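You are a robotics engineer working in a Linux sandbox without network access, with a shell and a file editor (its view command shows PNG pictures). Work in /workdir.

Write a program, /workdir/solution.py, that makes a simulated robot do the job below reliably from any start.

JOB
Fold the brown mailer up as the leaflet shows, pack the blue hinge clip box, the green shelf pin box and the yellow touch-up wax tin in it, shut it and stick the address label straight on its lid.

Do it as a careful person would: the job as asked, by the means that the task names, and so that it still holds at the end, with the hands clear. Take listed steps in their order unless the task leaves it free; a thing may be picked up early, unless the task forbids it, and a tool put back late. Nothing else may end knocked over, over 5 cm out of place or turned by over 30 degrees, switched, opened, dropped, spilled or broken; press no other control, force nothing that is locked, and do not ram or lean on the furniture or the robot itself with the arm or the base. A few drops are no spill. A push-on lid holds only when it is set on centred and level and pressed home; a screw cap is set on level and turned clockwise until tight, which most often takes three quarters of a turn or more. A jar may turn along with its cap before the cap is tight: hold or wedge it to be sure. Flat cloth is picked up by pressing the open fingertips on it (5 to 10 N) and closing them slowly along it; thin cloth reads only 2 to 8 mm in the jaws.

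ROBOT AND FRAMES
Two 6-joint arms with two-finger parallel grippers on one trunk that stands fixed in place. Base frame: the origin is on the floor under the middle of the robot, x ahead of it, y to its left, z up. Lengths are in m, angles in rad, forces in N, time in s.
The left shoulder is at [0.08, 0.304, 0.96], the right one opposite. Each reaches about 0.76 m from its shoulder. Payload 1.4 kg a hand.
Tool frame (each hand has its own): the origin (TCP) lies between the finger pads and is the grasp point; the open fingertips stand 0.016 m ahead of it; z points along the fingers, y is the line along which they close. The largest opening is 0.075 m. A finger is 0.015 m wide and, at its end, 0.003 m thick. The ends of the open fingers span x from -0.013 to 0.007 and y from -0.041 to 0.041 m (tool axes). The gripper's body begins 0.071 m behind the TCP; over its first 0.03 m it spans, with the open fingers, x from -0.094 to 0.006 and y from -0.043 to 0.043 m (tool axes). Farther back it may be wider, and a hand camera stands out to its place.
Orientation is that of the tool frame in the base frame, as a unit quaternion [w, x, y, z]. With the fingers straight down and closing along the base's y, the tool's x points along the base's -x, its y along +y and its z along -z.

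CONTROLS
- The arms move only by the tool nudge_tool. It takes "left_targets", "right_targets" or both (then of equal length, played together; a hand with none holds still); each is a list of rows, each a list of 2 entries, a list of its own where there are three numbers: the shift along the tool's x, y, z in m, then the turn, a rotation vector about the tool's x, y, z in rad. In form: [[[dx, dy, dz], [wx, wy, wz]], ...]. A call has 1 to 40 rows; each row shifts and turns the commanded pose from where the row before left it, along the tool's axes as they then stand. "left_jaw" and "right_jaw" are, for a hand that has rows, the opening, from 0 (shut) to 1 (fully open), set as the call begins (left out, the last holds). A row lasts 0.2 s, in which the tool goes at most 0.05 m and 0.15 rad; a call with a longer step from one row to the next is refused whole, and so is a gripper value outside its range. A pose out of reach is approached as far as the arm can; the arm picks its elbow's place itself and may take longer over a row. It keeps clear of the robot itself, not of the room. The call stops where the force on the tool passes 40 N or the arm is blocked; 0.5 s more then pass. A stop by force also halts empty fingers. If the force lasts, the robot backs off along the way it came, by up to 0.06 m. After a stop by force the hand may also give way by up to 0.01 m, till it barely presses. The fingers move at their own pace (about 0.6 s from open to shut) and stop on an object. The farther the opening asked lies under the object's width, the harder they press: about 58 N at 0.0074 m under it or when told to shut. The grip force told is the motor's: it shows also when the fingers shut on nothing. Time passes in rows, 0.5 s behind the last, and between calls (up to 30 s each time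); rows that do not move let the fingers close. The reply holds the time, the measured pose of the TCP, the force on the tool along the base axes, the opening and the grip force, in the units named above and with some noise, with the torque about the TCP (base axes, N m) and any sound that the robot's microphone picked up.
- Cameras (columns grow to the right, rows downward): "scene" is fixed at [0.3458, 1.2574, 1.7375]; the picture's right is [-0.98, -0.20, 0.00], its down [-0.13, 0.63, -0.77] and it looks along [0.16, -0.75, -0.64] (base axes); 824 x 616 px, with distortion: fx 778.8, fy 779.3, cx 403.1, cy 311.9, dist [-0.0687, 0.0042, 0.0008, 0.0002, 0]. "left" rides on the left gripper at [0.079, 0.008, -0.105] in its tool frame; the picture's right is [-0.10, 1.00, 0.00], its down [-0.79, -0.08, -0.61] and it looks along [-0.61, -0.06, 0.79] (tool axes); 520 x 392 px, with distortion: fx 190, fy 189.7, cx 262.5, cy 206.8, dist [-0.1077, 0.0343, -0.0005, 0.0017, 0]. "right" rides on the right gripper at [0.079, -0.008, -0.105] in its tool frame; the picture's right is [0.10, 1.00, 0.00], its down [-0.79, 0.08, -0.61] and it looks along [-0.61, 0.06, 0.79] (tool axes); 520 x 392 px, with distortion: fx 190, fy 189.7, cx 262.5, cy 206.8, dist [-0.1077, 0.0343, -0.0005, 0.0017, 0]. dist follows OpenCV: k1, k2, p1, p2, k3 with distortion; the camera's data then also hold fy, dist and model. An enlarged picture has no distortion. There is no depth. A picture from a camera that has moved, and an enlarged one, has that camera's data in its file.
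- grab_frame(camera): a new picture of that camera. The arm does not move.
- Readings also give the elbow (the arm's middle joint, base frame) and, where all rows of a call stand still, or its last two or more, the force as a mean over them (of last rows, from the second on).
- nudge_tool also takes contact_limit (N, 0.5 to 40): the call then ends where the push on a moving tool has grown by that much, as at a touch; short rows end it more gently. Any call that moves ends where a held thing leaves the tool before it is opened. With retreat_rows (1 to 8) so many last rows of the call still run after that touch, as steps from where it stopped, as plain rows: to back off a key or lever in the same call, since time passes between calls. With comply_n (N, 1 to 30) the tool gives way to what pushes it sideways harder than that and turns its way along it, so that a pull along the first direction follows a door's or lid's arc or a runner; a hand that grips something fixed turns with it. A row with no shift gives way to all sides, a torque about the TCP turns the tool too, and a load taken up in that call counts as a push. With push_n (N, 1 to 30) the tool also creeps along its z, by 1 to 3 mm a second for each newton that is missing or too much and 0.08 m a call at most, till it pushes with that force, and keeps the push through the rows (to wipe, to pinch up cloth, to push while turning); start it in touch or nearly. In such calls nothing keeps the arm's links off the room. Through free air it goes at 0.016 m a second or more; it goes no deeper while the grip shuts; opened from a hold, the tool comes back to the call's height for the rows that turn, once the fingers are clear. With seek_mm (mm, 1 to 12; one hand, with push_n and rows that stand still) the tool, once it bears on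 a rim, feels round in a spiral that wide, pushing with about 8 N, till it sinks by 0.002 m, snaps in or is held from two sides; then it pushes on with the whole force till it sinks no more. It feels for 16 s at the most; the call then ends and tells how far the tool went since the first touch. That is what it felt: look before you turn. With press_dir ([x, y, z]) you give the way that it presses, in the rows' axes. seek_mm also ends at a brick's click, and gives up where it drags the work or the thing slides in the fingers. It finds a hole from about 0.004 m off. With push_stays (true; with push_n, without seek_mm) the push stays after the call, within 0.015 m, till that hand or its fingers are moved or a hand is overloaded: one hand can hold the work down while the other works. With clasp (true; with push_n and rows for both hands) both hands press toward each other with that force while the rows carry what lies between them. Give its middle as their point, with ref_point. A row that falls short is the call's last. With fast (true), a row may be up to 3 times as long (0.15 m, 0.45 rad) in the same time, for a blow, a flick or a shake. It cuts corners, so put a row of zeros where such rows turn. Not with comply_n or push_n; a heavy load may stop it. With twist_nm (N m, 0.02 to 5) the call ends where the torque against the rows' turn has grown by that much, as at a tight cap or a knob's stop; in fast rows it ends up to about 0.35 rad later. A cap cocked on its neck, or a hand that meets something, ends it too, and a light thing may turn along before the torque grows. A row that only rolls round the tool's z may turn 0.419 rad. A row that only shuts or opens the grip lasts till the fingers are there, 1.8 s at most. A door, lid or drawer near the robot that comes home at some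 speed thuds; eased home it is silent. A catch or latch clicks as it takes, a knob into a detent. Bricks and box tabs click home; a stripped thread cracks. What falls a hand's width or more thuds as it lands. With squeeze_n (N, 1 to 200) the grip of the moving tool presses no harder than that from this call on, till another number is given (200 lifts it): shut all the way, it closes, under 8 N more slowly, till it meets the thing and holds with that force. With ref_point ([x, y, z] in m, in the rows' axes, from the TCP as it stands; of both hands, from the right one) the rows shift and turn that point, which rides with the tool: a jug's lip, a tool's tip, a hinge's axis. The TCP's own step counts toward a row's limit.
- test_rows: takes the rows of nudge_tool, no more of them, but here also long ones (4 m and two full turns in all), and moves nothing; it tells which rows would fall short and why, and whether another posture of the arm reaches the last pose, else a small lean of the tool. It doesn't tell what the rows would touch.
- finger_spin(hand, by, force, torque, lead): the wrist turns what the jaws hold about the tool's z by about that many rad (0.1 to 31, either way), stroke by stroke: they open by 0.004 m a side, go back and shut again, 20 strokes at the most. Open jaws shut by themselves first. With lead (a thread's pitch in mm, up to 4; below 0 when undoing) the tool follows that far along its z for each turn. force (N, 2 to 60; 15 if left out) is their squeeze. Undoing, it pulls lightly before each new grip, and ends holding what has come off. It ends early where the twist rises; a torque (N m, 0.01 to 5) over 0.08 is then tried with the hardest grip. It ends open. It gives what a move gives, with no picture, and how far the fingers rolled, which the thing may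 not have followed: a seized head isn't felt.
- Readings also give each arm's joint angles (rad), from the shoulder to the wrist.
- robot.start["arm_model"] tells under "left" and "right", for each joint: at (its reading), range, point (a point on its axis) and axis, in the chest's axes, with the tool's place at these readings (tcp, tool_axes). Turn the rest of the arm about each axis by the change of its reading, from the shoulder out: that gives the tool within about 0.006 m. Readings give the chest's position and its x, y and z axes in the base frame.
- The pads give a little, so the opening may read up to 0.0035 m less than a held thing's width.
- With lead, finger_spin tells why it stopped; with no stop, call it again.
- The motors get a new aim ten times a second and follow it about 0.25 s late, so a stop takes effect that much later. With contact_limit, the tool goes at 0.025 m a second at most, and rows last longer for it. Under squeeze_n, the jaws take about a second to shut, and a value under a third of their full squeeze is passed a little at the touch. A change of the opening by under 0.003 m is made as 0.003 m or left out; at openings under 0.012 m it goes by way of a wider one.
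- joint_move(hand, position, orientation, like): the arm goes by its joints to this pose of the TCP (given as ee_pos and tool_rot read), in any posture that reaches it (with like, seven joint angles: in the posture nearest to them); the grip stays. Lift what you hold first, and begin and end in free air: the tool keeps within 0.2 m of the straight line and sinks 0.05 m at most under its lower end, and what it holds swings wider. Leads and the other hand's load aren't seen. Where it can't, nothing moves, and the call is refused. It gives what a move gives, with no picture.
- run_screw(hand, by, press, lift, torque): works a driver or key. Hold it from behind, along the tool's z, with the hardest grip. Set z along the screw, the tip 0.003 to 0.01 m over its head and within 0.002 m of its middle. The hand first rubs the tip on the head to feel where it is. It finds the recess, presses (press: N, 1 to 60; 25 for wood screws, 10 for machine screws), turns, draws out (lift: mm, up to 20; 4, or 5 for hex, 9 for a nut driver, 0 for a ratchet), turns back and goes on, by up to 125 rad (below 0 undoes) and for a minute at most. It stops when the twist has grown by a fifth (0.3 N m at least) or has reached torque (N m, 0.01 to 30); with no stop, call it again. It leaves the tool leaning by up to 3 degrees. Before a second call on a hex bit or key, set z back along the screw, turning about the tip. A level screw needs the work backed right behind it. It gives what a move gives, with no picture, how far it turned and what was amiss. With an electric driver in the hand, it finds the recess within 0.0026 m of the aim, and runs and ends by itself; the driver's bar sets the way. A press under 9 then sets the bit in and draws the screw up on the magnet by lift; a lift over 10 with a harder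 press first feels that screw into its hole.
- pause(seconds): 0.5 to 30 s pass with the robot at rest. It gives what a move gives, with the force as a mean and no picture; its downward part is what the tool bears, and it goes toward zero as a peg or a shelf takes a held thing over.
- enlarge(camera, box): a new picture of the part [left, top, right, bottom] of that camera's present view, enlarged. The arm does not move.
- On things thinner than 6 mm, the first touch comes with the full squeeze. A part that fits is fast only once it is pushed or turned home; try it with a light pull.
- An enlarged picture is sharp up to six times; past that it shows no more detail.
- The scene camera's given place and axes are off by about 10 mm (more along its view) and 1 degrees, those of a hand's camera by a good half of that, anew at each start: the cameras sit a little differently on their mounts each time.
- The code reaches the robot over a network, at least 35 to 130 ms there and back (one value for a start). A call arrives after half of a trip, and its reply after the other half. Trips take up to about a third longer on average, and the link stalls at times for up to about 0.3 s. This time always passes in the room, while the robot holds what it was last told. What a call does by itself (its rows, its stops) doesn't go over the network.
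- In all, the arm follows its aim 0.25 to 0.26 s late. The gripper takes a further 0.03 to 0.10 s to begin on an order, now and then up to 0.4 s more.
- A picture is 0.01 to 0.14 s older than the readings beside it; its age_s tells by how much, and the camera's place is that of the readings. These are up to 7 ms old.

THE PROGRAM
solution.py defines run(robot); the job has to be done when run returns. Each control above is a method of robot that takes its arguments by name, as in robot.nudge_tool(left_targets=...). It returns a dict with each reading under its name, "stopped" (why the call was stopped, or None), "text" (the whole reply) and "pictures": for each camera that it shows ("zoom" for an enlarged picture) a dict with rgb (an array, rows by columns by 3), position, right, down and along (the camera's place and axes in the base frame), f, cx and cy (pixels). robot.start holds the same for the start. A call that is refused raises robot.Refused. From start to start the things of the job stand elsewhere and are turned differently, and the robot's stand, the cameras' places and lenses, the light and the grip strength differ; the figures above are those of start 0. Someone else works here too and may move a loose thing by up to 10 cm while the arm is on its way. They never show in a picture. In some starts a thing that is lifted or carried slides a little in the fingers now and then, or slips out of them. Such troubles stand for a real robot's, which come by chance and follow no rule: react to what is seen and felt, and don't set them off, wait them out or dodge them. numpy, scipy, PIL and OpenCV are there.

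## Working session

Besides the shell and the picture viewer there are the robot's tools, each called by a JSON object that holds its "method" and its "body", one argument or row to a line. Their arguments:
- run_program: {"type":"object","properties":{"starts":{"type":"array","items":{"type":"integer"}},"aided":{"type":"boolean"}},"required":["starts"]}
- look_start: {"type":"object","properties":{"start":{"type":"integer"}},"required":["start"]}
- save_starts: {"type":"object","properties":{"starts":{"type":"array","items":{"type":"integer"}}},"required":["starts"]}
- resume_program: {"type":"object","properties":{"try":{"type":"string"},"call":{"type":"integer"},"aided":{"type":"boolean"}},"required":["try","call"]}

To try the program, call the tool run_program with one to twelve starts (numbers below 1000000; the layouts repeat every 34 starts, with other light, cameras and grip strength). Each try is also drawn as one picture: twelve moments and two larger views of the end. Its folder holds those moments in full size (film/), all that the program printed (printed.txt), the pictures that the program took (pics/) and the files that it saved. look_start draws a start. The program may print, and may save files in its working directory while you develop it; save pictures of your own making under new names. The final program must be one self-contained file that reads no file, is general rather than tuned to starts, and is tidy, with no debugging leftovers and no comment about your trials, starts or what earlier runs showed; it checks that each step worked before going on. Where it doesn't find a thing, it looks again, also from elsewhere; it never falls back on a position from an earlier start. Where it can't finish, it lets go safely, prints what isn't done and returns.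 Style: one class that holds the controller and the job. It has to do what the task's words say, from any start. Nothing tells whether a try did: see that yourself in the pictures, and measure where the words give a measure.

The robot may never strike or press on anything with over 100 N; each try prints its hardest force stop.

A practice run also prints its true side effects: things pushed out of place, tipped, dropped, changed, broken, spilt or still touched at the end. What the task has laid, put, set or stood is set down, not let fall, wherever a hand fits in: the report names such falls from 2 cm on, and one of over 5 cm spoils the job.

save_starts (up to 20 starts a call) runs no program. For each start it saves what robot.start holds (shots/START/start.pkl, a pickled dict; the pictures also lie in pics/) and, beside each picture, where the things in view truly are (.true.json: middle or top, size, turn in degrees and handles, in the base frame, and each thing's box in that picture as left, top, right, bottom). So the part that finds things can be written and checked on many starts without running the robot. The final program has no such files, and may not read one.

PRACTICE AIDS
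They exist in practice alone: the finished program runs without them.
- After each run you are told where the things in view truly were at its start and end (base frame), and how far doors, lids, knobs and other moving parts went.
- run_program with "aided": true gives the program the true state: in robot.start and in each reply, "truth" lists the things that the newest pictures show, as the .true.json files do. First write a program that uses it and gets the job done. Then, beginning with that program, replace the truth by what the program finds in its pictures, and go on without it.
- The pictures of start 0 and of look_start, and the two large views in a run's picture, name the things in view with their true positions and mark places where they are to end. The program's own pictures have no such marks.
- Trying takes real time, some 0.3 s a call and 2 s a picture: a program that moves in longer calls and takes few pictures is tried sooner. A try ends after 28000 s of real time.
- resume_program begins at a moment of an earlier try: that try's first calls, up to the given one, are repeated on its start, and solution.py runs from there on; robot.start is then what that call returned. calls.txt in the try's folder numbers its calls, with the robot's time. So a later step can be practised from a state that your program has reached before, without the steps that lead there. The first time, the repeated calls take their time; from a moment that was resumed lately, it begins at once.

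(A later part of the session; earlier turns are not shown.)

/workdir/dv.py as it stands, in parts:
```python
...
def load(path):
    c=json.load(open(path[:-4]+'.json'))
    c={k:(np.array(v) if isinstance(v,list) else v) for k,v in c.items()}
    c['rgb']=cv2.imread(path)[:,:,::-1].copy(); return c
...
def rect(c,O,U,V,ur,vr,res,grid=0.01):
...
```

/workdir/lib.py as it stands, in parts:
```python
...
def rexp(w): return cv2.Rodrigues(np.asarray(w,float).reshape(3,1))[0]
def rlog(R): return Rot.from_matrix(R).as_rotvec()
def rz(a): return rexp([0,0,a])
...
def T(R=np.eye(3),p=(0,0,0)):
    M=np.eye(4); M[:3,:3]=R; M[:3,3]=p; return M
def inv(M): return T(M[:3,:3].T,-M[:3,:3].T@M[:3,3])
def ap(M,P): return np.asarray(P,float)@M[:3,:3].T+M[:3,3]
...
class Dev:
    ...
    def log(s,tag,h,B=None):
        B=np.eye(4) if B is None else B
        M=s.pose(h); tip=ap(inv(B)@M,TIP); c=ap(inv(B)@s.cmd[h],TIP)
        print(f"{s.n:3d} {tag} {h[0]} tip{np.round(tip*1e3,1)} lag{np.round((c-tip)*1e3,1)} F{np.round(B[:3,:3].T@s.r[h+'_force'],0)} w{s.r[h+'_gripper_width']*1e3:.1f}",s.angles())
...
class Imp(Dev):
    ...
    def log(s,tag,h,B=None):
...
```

{"method": "run_program", "body": {
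  "starts": [32],
  "aided": true
}}

```text
start 32: the program ran to its end; ended at 186 s after 38 calls; force stops 0; side effects: sp box front is still touched; picture: runs/024_start32/film.png
truly, at the start (base frame, m): brown mailer middle [0.418, -0.009, 0.741], turned -96.0 degrees; blue hinge clip box middle [0.505, 0.387, 0.749], turned 174.0 degrees; brown mailer inside top [0.422, -0.01, 0.743], turned -96.0 degrees; green shelf pin box middle [0.487, 0.286, 0.748], turned 15.0 degrees; yellow touch-up wax tin middle [0.572, 0.26, 0.748], turned -102.0 degrees; address label middle [0.525, -0.321, 0.815], turned -111.0 degrees; brown mailer left front ear middle [0.347, 0.118, 0.741], turned to -0.0 degrees (shut 90.0, open 0.0); brown mailer left inner wall middle [0.438, 0.183, 0.741], turned to 0.0 degrees (shut 90.0, open 0.0); brown mailer left wall top middle [0.434, 0.151, 0.741], turned to 0.0 degrees (shut 90.0, open 0.0); brown mailer right inner wall middle [0.399, -0.202, 0.741], turned to 0.0 degrees (shut 90.0, open 0.0); brown mailer left outer wall middle [0.431, 0.118, 0.741], turned to -0.0 degrees (shut 90.0, open 0.0); label feeder middle [0.565, -0.336, 0.777], turned -111.0 degrees; brown mailer right wall top middle [0.403, -0.17, 0.741], turned to 0.0 degrees (shut 90.0, open 0.0); brown mailer right front ear middle [0.323, -0.12, 0.741], turned to -0.0 degrees (shut 90.0, open 0.0); brown mailer front wall middle [0.334, -0.001, 0.741], turned to 0.0 degrees (shut 90.0, open 0.0); brown mailer left back ear middle [0.513, 0.101, 0.741], turned to 0.0 degrees (shut 90.0, open 0.0)
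truly, at the end (base frame, m): brown mailer middle [0.418, -0.009, 0.742], turned -96.0 degrees; blue hinge clip box middle [0.505, 0.387, 0.749], turned 174.0 degrees; brown mailer inside top [0.422, -0.01, 0.743], turned -96.0 degrees; green shelf pin box middle [0.487, 0.286, 0.748], turned 15.0 degrees; yellow touch-up wax tin middle [0.572, 0.26, 0.748], turned -102.0 degrees; address label middle [0.525, -0.321, 0.815], turned -111.0 degrees; brown mailer left front ear middle [0.347, 0.114, 0.754], turned to 31.7 degrees (shut 90.0, open 0.0); brown mailer right front ear middle [0.323, -0.12, 0.742], turned to 0.0 degrees (shut 90.0, open 0.0); brown mailer front wall middle [0.334, -0.001, 0.741], turned to -0.0 degrees (shut 90.0, open 0.0); brown mailer left wall top middle [0.434, 0.151, 0.742], turned to -0.0 degrees (shut 90.0, open 0.0); brown mailer left inner wall middle [0.438, 0.183, 0.742], turned to -0.0 degrees (shut 90.0, open 0.0); brown mailer left outer wall middle [0.431, 0.118, 0.742], turned to -0.0 degrees (shut 90.0, open 0.0); brown mailer right outer wall middle [0.406, -0.137, 0.742], turned to 0.0 degrees (shut 90.0, open 0.0); brown mailer right wall top middle [0.402, -0.169, 0.742], turned to -0.0 degrees (shut 90.0, open 0.0); brown mailer right inner wall middle [0.399, -0.202, 0.742], turned to -0.0 degrees (shut 90.0, open 0.0); brown mailer left back ear middle [0.513, 0.101, 0.742], turned to -0.0 degrees (shut 90.0, open 0.0)
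truly, parts that move: brown mailer left front ear turns from 90 (shut) to 0 (open) degrees: -0 at the start, -0 to 172 on the way, 31.7 at the end; brown mailer left inner wall turns from 90 (shut) to 0 (open) degrees: 0 at the start, 0 to 0 on the way, -0 at the end; brown mailer left wall top turns from 90 (shut) to 0 (open) degrees: 0 at the start, 0 to 0 on the way, -0 at the end; brown mailer right inner wall turns from 90 (shut) to 0 (open) degrees: 0 at the start, 0 to 0 on the way, -0 at the end; brown mailer left outer wall turns from 90 (shut) to 0 (open) degrees: -0 at the start, -0 to -0 on the way, -0 at the end; brown mailer right wall top turns from 90 (shut) to 0 (open) degrees: 0 at the start, 0 to 0 on the way, -0 at the end; brown mailer right front ear turns from 90 (shut) to 0 (open) degrees: -0 at the start, -0 to -0 on the way, 0 at the end; brown mailer front wall turns from 90 (shut) to 0 (open) degrees: 0 at the start, 0 to 0 on the way, -0 at the end
43.3 17.0
fold 100 0 1.2 max 94.4 rest 46.9
fold 100 0 1.2 max 94.7 rest 38.2
fold 100 20 1.2 max 95.6 rest 55.6
flatten min -0.0 rest 17.8
fold 100 0 1.2 max 94.7 rest 46.2
fold 170 0 0.5 max 162.8 rest 84.8
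fold 170 0 0.5 max 162.8 rest 89.2
fold 170 10 0.5 max 163.9 rest 98.4
fold 170 0 15 max 172.0 rest 101.3
fold 170 20 15 max 172.0 rest 103.7
fold 170 20 30 max 172.0 rest 103.7
flatten min 59.8 rest 83.8
flatten min -0.0 rest 30.8
fold 100 0 1.2 max 95.4 rest 31.7
```

```bash
cd /workdir
cat > geo.py <<'EOF'
def mirror(P): return [(-x,y) for x,y in P][::-1]
def sym(P): return list(P)+mirror(P)
def arc(cx,cy,r,a0,a1,n): return [(cx+r*np.cos(a),cy+r*np.sin(a)) for a in np.radians(np.linspace(a0,a1,n))]
def panels():
    """name: (parent, point on hinge, hinge axis, outline in the flat blank)"""
    P={'base':(None,None,None,sym([(.0982,-.0555),(.0982,.0555)])),
       'front':('base',(0,-.0555),(-1,0),sym(arc(0,-.114,.0105,70,0,3)+[(.0947,-.114),(.0947,-.0555)])),
       'back':('base',(0,.0555),(1,0),sym([(.0947,.0555),(.0947,.1145)])),
       'lid':('back',(0,.1145),(1,0),sym([(.087,.1145),(.087,.222)])),
       'tuck':('lid',(0,.222),(1,0),sym([(.0825,.222)]+arc(.0585,.252,.024,0,90,5)))}
    for s,n in ((1,'R'),(-1,'L')):
        m=(lambda p:p) if s>0 else mirror
        ear=[(.0947,.0587),(.147,.0587),(.147,.097),(.124,.111),(.0947,.1125)]
        P['fear'+n]=('front',(s*.0947,0),(0,-s),m([(x,-y) for x,y in ear][::-1]))
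        P['bear'+n]=('back',(s*.0947,0),(0,-s),m(ear))
        P['outer'+n]=('base',(s*.0982,0),(0,-s),m([(.0982,-.057),(.1574,-.057),(.1574,.057),(.0982,.057)]))
        P['top'+n]=('outer'+n,(s*.1574,0),(0,-s),m([(.1574,-.055),(.1642,-.055),(.1642,.055),(.1574,.055)]))
        P['inner'+n]=('top'+n,(s*.1642,0),(0,-s),m([(.1642,-.0535),(.221,-.05),(.221,.05),(.1642,.0535)]))
        P['wing'+n]=('lid',(s*.087,0),(0,-s),m([(.087,.117),(.1,.121),(.115,.133),(.128,.149),(.137,.162),(.137,.198),(.087,.216)]))
    return P
PANELS=panels()
def frames(ang):
    F={}
    for n,(par,p,a,_) in PANELS.items():
        if par is None: F[n]=np.eye(4); continue
        R=rexp(np.radians(ang.get(n,0))*np.array([*a,0.])); p=np.array([*p,.0015]); F[n]=F[par]@T(R,p-R@p)
    return F
EOF
cat > lay.py <<'EOF'
from dv import *
exec(open('geo.py').read())
import sys
tiles=[]
for s in range(34):
    c=load(f'shots/{s}/pics/000_scene.png'); res=0.0045
    im=rect(c,[0,0,0.74],[0,-1,0],[1,0,0],(-0.65,0.55),(0.1,1.0),res,grid=0)
    px=lambda P:np.int32(np.round(np.c_[(-P[:,1]+0.65)/res,(1.0-P[:,0])/res]))
    B=T(rz(-np.pi/2),[0.42,0,0.74])
    for n,p in PANELS.items(): cv2.polylines(im,[px(ap(B,[(x,y,0) for x,y in p[3]]))],True,(255,0,0),1)
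    cv2.putText(im,str(s),(2,14),0,0.55,(0,0,255),2); tiles.append(im)
tiles+= [tiles[0]*0]*2
cv2.imwrite('v/a.png',np.vstack([np.hstack(tiles[i:i+6]) for i in range(0,36,6)]))
EOF
python3 lay.py
```

```text
(no output)
```

View /workdir/v/a.png

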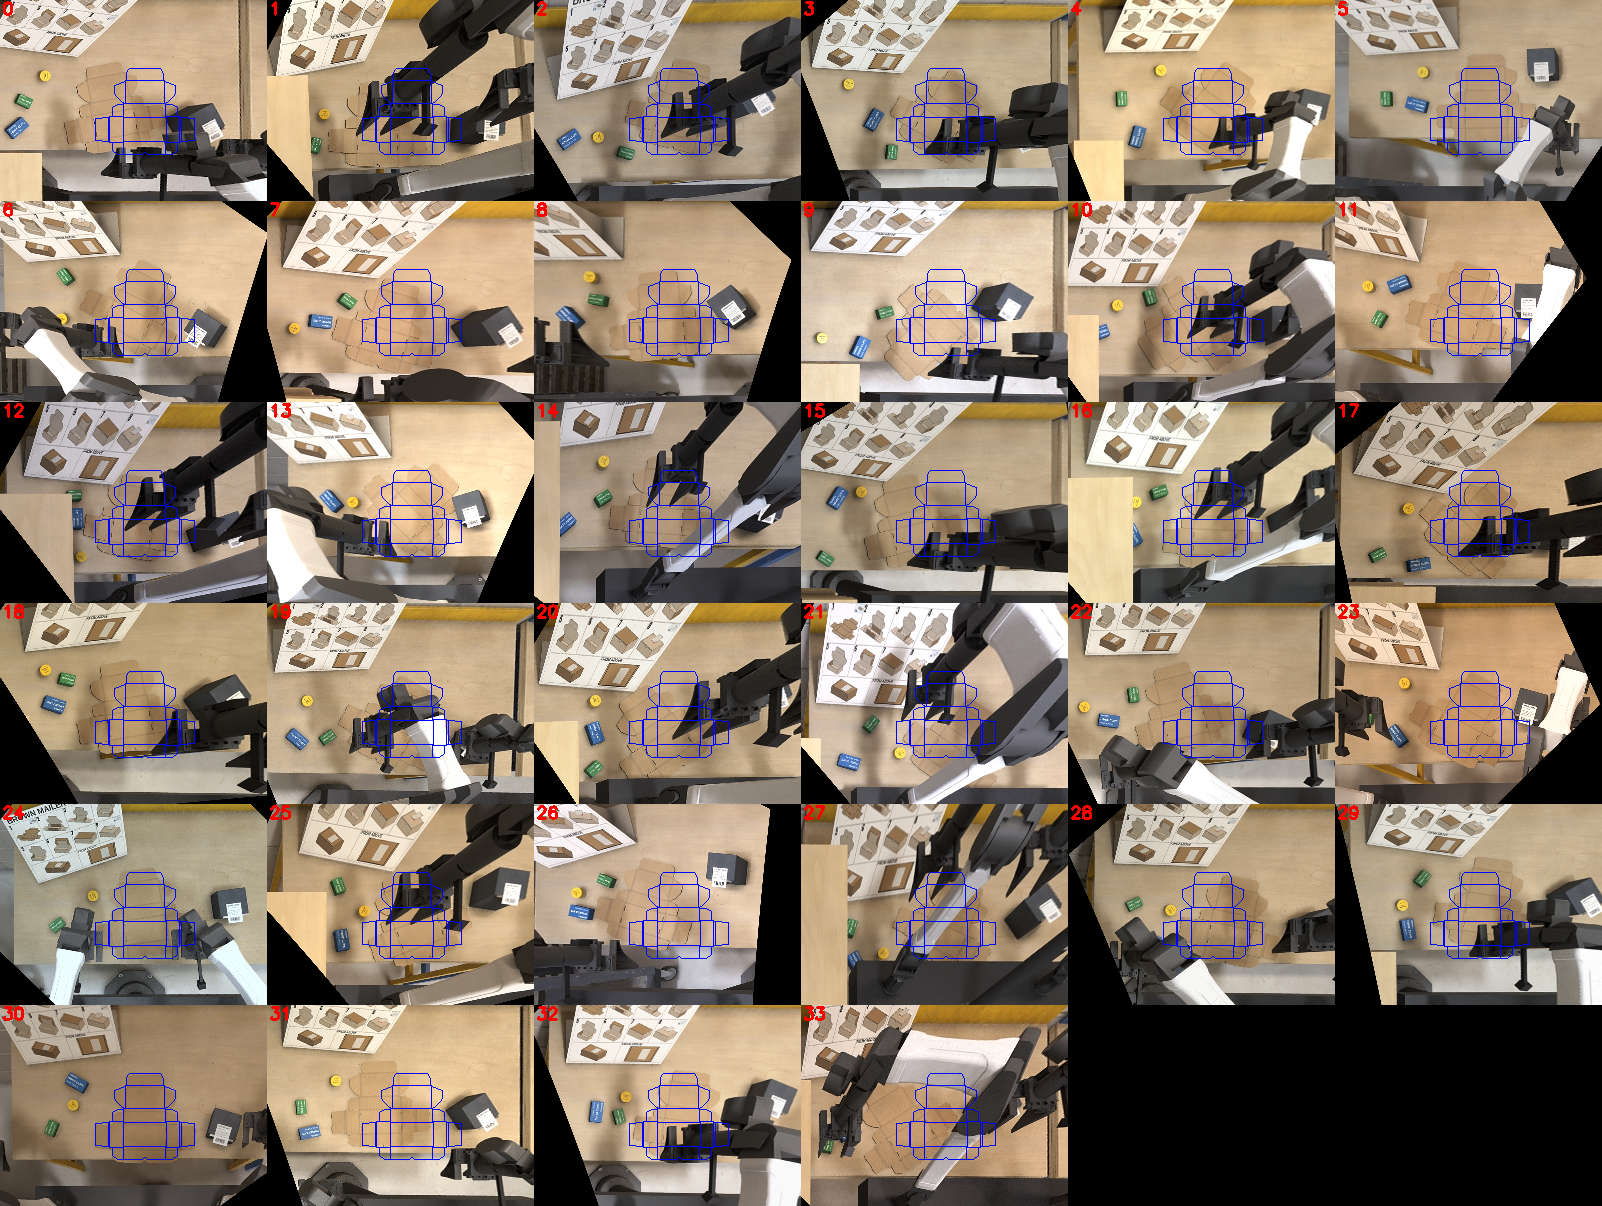

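```bash
cd /workdir; ls runs/008_start32 | grep -c png; ls runs/008_start32 | grep png | head -12; python3 - <<'EOF'
import pickle,cv2,glob,numpy as np
fs=sorted(glob.glob('runs/008_start32/p*_leftz.png'))
p=pickle.load(open(fs[0][:-4]+'.pkl','rb')); print({k:v for k,v in p.items() if k not in('r','truth','cmd')}); print(cv2.imread(fs[0]).shape,len(fs))
f2=sorted(glob.glob('runs/008_start32/p*_left.png'))
p=pickle.load(open(f2[0][:-4]+'.pkl','rb')); print({k:v for k,v in p.items() if k not in('r','truth','cmd')})
ims=[cv2.resize(cv2.imread(f),(520,392),interpolation=cv2.INTER_AREA) for f in f2[:3]+fs[:3]]
cv2.imwrite('v/a.png',np.vstack([np.hstack(ims[:3]),np.hstack(ims[3:])]))
EOF
```

```text
146
film.png
p001_scene.png
p004_left.png
p005_leftz.png
p007_left.png
p008_leftz.png
p010_left.png
p011_leftz.png
p013_leftz.png
p015_left.png
p016_leftz.png
p018_left.png
{'position': array([0.287 , 0.0478, 0.9178]), 'right': array([0.6774, 0.5412, 0.4982]), 'down': array([ 0.1599, -0.7694,  0.6185]), 'along': array([ 0.7181, -0.3392, -0.6076]), 'f': 266.4, 'cx': 265.5, 'cy': 284.0, 'age_s': 0.042, 'cam': 'leftz'}
(392, 520, 3) 34
{'position': array([0.287 , 0.0478, 0.9178]), 'right': array([0.6774, 0.5412, 0.4982]), 'down': array([ 0.1599, -0.7694,  0.6185]), 'along': array([ 0.7181, -0.3392, -0.6076]), 'f': 190.0, 'cx': 262.5, 'cy': 206.8, 'fy': 189.7, 'dist': array([-0.1077,  0.0343, -0.0005,  0.0017,  0.    ]), 'model': 'radial', 'age_s': 0.041, 'cam': 'left'}
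```

View /workdir/v/a.png

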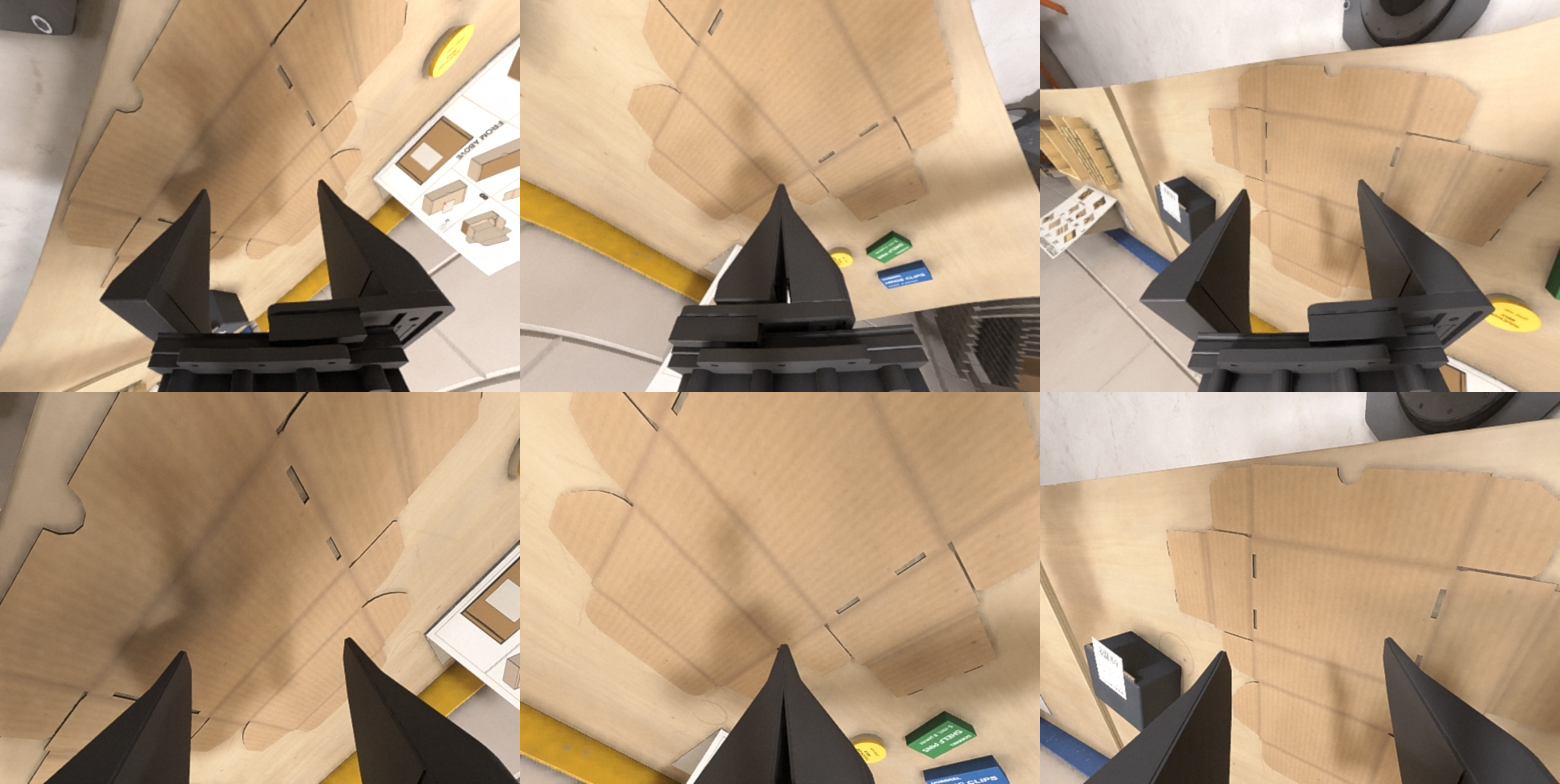

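```bash
cd /workdir; python3 - <<'EOF'
import cv2,numpy as np,glob
fs=['runs/008_start32/p010_left.png']+[f'shots/{s}/pics/000_right.png' for s in (3,5,7,15,23,30,26)]
T=[]
for f in fs:
    im=cv2.imread(f); L=np.log(cv2.GaussianBlur(im.astype(np.float32),(0,0),1.0)+4)
    rg=L[...,2]-L[...,1]; gb=L[...,1]-L[...,0]
    v=lambda x:cv2.cvtColor(np.uint8(np.clip((x-np.median(x[(rg>0.05)]))*1000+128,0,255)),cv2.COLOR_GRAY2BGR)
    T.append(cv2.resize(np.vstack([im,v(rg),v(gb)]),None,fx=0.42,fy=0.42,interpolation=cv2.INTER_AREA))
cv2.imwrite('v/a.png',np.hstack(T))
EOF
```

```text
(no output)
```

View /workdir/v/a.png

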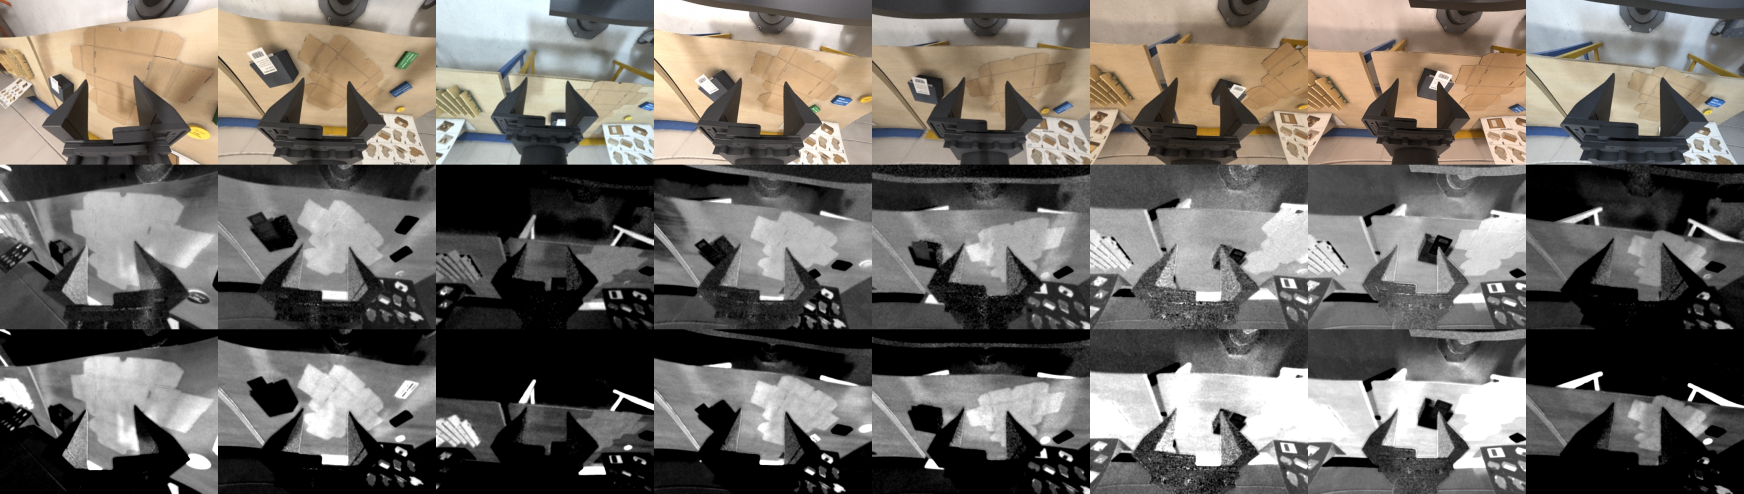

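```bash
cd /workdir; cat > vis.py <<'EOF'
NAMES=list(PANELS)
HINGES=NAMES[1:]
def lineage(n): return [] if n=='base' else lineage(PANELS[n][0])+[n]
MOVES=np.array([[j in lineage(n) for j in HINGES] for n in NAMES],float)
def mailer_edges(step=0.012):
    """Short pieces of the panels' rims: panel, ends, kind (0 cut, 1 crease, 2 slot, 3 slit), the panel beyond a crease."""
    out=[]
    def add(k,a,b,kind,other=-1):
        a,b=np.array(a),np.array(b); n=max(1,round(np.linalg.norm(b-a)/step))
        out.extend((k,*(a+(b-a)*i/n),*(a+(b-a)*(i+1)/n),kind,other) for i in range(n))
    for k,(n,(par,p,ax,poly)) in enumerate(PANELS.items()):
        for a,b in zip(poly,poly[1:]+poly[:1]):
            on=lambda q:all(abs((c[0]-q[1][0])*q[2][1]-(c[1]-q[1][1])*q[2][0])<1e-5 for c in (a,b))
            kids=[j for j,q in enumerate(PANELS.values()) if q[0]==n and on(q)]
            if par and on(PANELS[n]): add(k,a,b,1,NAMES.index(par))
            elif kids: add(k,a,b,1,kids[0])
            elif np.hypot(a[0]-b[0],a[1]-b[1])>0.004: add(k,a,b,3 if max(abs(a[0]),abs(b[0]))<0.158 and all(0.056<abs(c[1])<0.059 for c in (a,b)) else 0)
    for sx in (1,-1):
        for sy in (1,-1):
            q=[(sx*x,sy*y) for x,y in ((.089,.0175),(.089,.041),(.094,.041),(.094,.0175))][::sx*sy]
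            for a,b in zip(q,q[1:]+q[:1]): add(0,a,b,2)
    E=np.array(out); return E[:,0].astype(int),E[:,1:3],E[:,3:5],E[:,5].astype(int),E[:,6].astype(int)
E_PANEL,E_A,E_B,E_KIND,E_OTHER=mailer_edges()
HULLS=[cv2.convexHull(np.float32(p[3]))[:,0].astype(float) for p in PANELS.values()]
def hidden(P,eye,F,slack=0.0035):
    """Which of the points P lie behind a panel, seen from eye."""
    out=np.zeros(len(P),bool)
    for M,H in zip(F,HULLS):
        Mi=inv(M); p=ap(Mi,P)-[0,0,.0015]; e=ap(Mi,eye)-[0,0,.0015]
        k=np.nonzero((p[:,2]*e[2]<0)&(np.abs(p[:,2])>0.002))[0]
        if not len(k): continue
        x=p[k,:2]+(e[:2]-p[k,:2])*(p[k,2]/(p[k,2]-e[2]))[:,None]
        d=np.roll(H,-1,0)-H; d/=np.linalg.norm(d,axis=1)[:,None]
        out[k]|=((d[:,0]*(x[:,None,1]-H[:,1])-d[:,1]*(x[:,None,0]-H[:,0]))>-0.001).all(1)
    return out
class View:
    def __init__(s,pic):
        s.pic=pic; s.rgb=pic['rgb']; s.h,s.w=s.rgb.shape[:2]
        U,_,V=np.linalg.svd(np.column_stack([pic['right'],pic['down'],pic['along']])); s.read=T(U@V,pic['position']); s.prior=s.read.copy(); s.pose=s.read.copy()
        s.f=np.array([pic['f'],pic.get('fy',pic['f'])]); s.c=np.array([pic['cx'],pic['cy']]); s.dist=np.array(pic.get('dist',np.zeros(5)),float)
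        im=s.rgb.astype(np.float32); lg=np.log(cv2.GaussianBlur(im,(0,0),0.7)+4)
        s.lum=lg.mean(2); s.tan=cv2.GaussianBlur(lg[...,0]-0.5*lg[...,1]-0.5*lg[...,2],(0,0),0.7)
        s.level=np.percentile(s.lum,75)
        dark=((s.lum<s.level-0.85)&(s.tan<np.percentile(s.tan,75)-0.08))|(s.lum<s.level-1.3)
        s.dark=cv2.dilate(cv2.morphologyEx(np.uint8(dark),cv2.MORPH_OPEN,np.ones((7,7),np.uint8)),np.ones((7,7),np.uint8))
        s.feat=np.dstack([s.lum,s.tan,s.dark.astype(np.float32)])
    def project(s,P,pose=None):
        pose=s.pose if pose is None else pose
        d=(np.asarray(P,float)-pose[:3,3])@pose[:3,:3]; z=np.maximum(d[...,2],1e-3); x=d[...,0]/z; y=d[...,1]/z
        k1,k2,p1,p2,_=s.dist; r2=np.minimum(x*x+y*y,6); g=1+k1*r2+k2*r2*r2
        return np.stack([x*g+2*p1*x*y+p2*(r2+2*x*x),y*g+p1*(r2+2*y*y)+2*p2*x*y],-1)*s.f+s.c
    def sample(s,im,uv,fill=1):
        uv=uv.astype(np.float32); sh=uv.shape[:-1]; uv=uv.reshape(sh[0],-1,2)
        return cv2.remap(im,uv[...,0],uv[...,1],cv2.INTER_LINEAR,borderValue=(fill,)*4).reshape(sh+im.shape[2:])
    def inside(s,uv,m=4): return (uv[...,0]>m)&(uv[...,0]<s.w-1-m)&(uv[...,1]>m)&(uv[...,1]<s.h-1-m)
    def profiles(s,ua,ub,R):
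        d=ub-ua; ln=np.linalg.norm(d,axis=1); n=np.c_[d[:,1],-d[:,0]]/np.maximum(ln,1e-6)[:,None]
        t=np.arange(-R-3,R+4); u=np.linspace(0.1,0.9,5)
        p=s.sample(s.feat,ua[:,None,None]+d[:,None,None]*u[:,None,None]+n[:,None,None]*t[:,None])
        return p.mean(1),n,ln
def mailer_lines(v,B,ang):
    """The rim pieces that the view sees: their index, ends in the base frame and what they look like."""
    Fd=frames(ang); F=np.array([B@Fd[n] for n in NAMES]); eye=v.pose[:3,3]; M=F[E_PANEL]
    d=E_B-E_A; out=np.c_[d[:,1],-d[:,0]]/np.linalg.norm(d,axis=1)[:,None]
    e=np.einsum('nji,nj->ni',M[:,:3,:3],eye-M[:,:3,3])-np.c_[(E_A+E_B)/2,np.full(len(d),.0015)]
    top=e[:,2]>0; facing=(e[:,:2]*out).sum(1)>0
    bend=np.degrees(np.arccos(np.clip((M[:,:3,2]*F[E_OTHER][:,:3,2]).sum(1),-1,1)))
    kind=E_KIND.copy(); kind[(kind==1)&(bend>12)]=4
    z=np.where(top^(facing&(kind==0)),.003,0.)
    w=lambda Q:np.einsum('nij,nj->ni',M[:,:3,:3],np.c_[Q,z])+M[:,:3,3]
    A,Bq=w(E_A),w(E_B); mid=(A+Bq)/2; ua,ub=v.project(A),v.project(Bq)
    ok=v.inside(ua)&v.inside(ub)&((mid-eye)@v.pose[:3,2]>0.03)&(np.abs(e[:,2])>0.06*np.linalg.norm(e,axis=1))&((kind!=1)|(E_OTHER<E_PANEL))
    k=np.nonzero(ok)[0]; k=k[~hidden(mid[k],eye,F)]
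    flip=np.where(top[k],-1,1)
    return k,A[k],Bq[k],kind[k],flip,F
def respond(p,kind,flip):
    lum,tan,dark=p[...,0],p[...,1],p[...,2]
    dl=(lum[:,4:-2]-lum[:,2:-4]); dt=(tan[:,4:-2]-tan[:,2:-4])*(-flip[:,None])*-1
    ridge=(lum[:,6:]+lum[:,:-6])/2-(lum[:,2:-4]+lum[:,3:-3]+lum[:,4:-2])/3
    sat=lambda x:np.maximum(x,0)/(1+np.maximum(x,0))
    k=kind[:,None]
    r=np.where(k==0,0.6*sat(-dt/0.02)+0.4*sat(np.abs(dl)/0.08),np.where((k==1)|(k==3),sat(ridge/0.03),sat(np.abs(dl)/0.06)))
    return r,dark[:,3:-3]<0.1
def fit(views,B,ang,free=(),sb=(0.01,0.01,0.05),sa=15,sc=(0.004,0.02),steps=(12,9,6,4,3,2,1.5,1.5),dbg=None):
    """Moves the mailer (B, the hinges in free) and the cameras till its rims lie on the edges in the pictures."""
    ang=dict(ang); J_=[HINGES.index(n) for n in free]; nb=3+len(free); N=nb+6*len(views)
    sig=np.r_[sb,np.radians(np.broadcast_to(sa,len(free))),np.tile(np.repeat(sc,3),len(views))]; x=np.zeros(N)
    for i,v in enumerate(views): x[nb+6*i:nb+6*i+6]=np.r_[v.pose[:3,3]-v.prior[:3,3],rlog(v.pose[:3,:3]@v.prior[:3,:3].T)]
    for sg in steps:
        rows=[]
        for i,v in enumerate(views):
            k,A,Bq,kind,flip,F=mailer_lines(v,B,ang)
            if len(k)<3: continue
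            R=int(2.5*sg+2); p,n,ln=v.profiles(v.project(A),v.project(Bq),R); r,ok=respond(p,kind,flip)
            P=(A+Bq)/2; u0=v.project(P); G=np.stack([((v.project(P+e*1e-4)-u0)*n).sum(1)/1e-4 for e in np.eye(3)],1)
            J=np.zeros((len(k),N)); J[:,:2]=G[:,:2]; J[:,2]=np.cross(P-B[:3,3],G)[:,2]
            for c,j in enumerate(J_):
                q=PANELS[HINGES[j]]; M=F[j+1]; J[:,3+c]=MOVES[E_PANEL[k],j]*(np.cross(P-ap(M,[*q[1],.0015]),G)@(M[:3,:3]@[*q[2],0]))
            J[:,nb+6*i:nb+6*i+3]=-G; J[:,nb+6*i+3:nb+6*i+6]=-np.cross(P-v.pose[:3,3],G)
            rows.append((J,r**2*ok,np.clip(ln/6,0.2,1.5),ok,k))
        if not rows: break
        J,r,wt,ok,k=[np.concatenate(a) for a in zip(*rows)]; t=np.arange(-R,R+1); dx=np.zeros(N)
        for it in range(6):
            g=np.exp(-0.5*((t-(J@dx)[:,None])/sg)**2); m=(r*g).sum(1); tm=(r*g*t).sum(1)/(m+1e-9)
            w=wt*m/(m+0.03*g.sum(1)+0.1)/(sg**2+1)/2
            H=J.T@(w[:,None]*J)+np.diag(sig**-2.); dx=np.linalg.solve(H,J.T@(w*tm)-x/sig**2)
        x+=dx; B=T(rz(dx[2])@B[:3,:3],B[:3,3]+[dx[0],dx[1],0])
        for c,n in enumerate(free): ang[n]=ang.get(n,0)+np.degrees(dx[3+c])
        for i,v in enumerate(views): c=dx[nb+6*i:nb+6*i+6]; v.pose=T(rexp(c[3:])@v.pose[:3,:3],v.pose[:3,3]+c[:3])
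    seen=ok[:,R]; hit=np.sqrt((r*(np.abs(t-(J@dx)[:,None])<1.6)).max(1))
    return B,ang,dict(score=(hit*wt*seen).sum()/((wt*seen).sum()+5),n=seen.sum(),H=H,hit=hit[seen],k=k[seen])
def draw(v,B,ang,scale=1.5):
    im=cv2.resize(v.rgb[:,:,::-1],None,fx=scale,fy=scale,interpolation=cv2.INTER_CUBIC); k,A,Bq,kind,flip,F=mailer_lines(v,B,ang)
    for a,b,c in zip(v.project(A),v.project(Bq),kind):
        a,b=a+(b-a)*0.25,b-(b-a)*0.25
        cv2.line(im,tuple(np.int32(((a+.5)*scale-.5)*16)),tuple(np.int32(((b+.5)*scale-.5)*16)),[(255,0,0),(0,160,0),(0,0,255),(255,0,255),(0,255,255)][c],1,cv2.LINE_AA,4)
    return im
EOF
cat > dv2.py <<'EOF'
from dv import *
exec(open('/workdir/geo.py').read()); exec(open('/workdir/vis.py').read())
def lp(f):
    p=pickle.load(open(f[:-4]+'.pkl','rb')); p['rgb']=cv2.imread(f)[:,:,::-1].copy(); return p
def tb(p):
    m=p['truth']['brown mailer']; return T(rz(np.radians(m['yaw'])),[*m['centre'][:2],0.74])
def sheet(ims,cols,f='v/a.png'):
    ims=list(ims)+[ims[0]*0]*(-len(ims)%cols); cv2.imwrite(f,np.vstack([np.hstack(ims[i:i+cols]) for i in range(0,len(ims),cols)]))
EOF
cat > t1.py <<'EOF'
from dv2 import *
fs=sorted(glob.glob('runs/008_start32/p*_left.png'))[:4]; ims=[]
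for f in fs:
    p=lp(f); v=View(p); B=tb(p); t=time.time()
    _,_,info=fit([v],B,{},sb=(1e-5,)*3,sc=(0.01,0.05))
    print(f,round(info['score'],2),info['n'],(v.pose[:3,3]-v.read[:3,3])*1e3,np.degrees(rlog(v.read[:3,:3].T@v.pose[:3,:3])),round(time.time()-t,2)); ims.append(draw(v,B,{}))
sheet(ims,2)
EOF
python3 t1.py
```

```text
runs/008_start32/p004_left.png 0.62 244 [  2.9495  -6.1471 -17.2804] [-0.5174  2.6809 -3.8895] 0.16
runs/008_start32/p007_left.png 0.59 235 [ 9.9519  4.1005 -9.6027] [ 0.4595  1.0192 -3.9744] 0.08
runs/008_start32/p010_left.png 0.59 297 [  4.4156  -8.2961 -10.6393] [-0.6991  1.1431 -3.0383] 0.04
runs/008_start32/p015_left.png 0.53 293 [ 9.2229  5.6796 -9.9041] [ 0.7238  1.3285 -3.5724] 0.03
```

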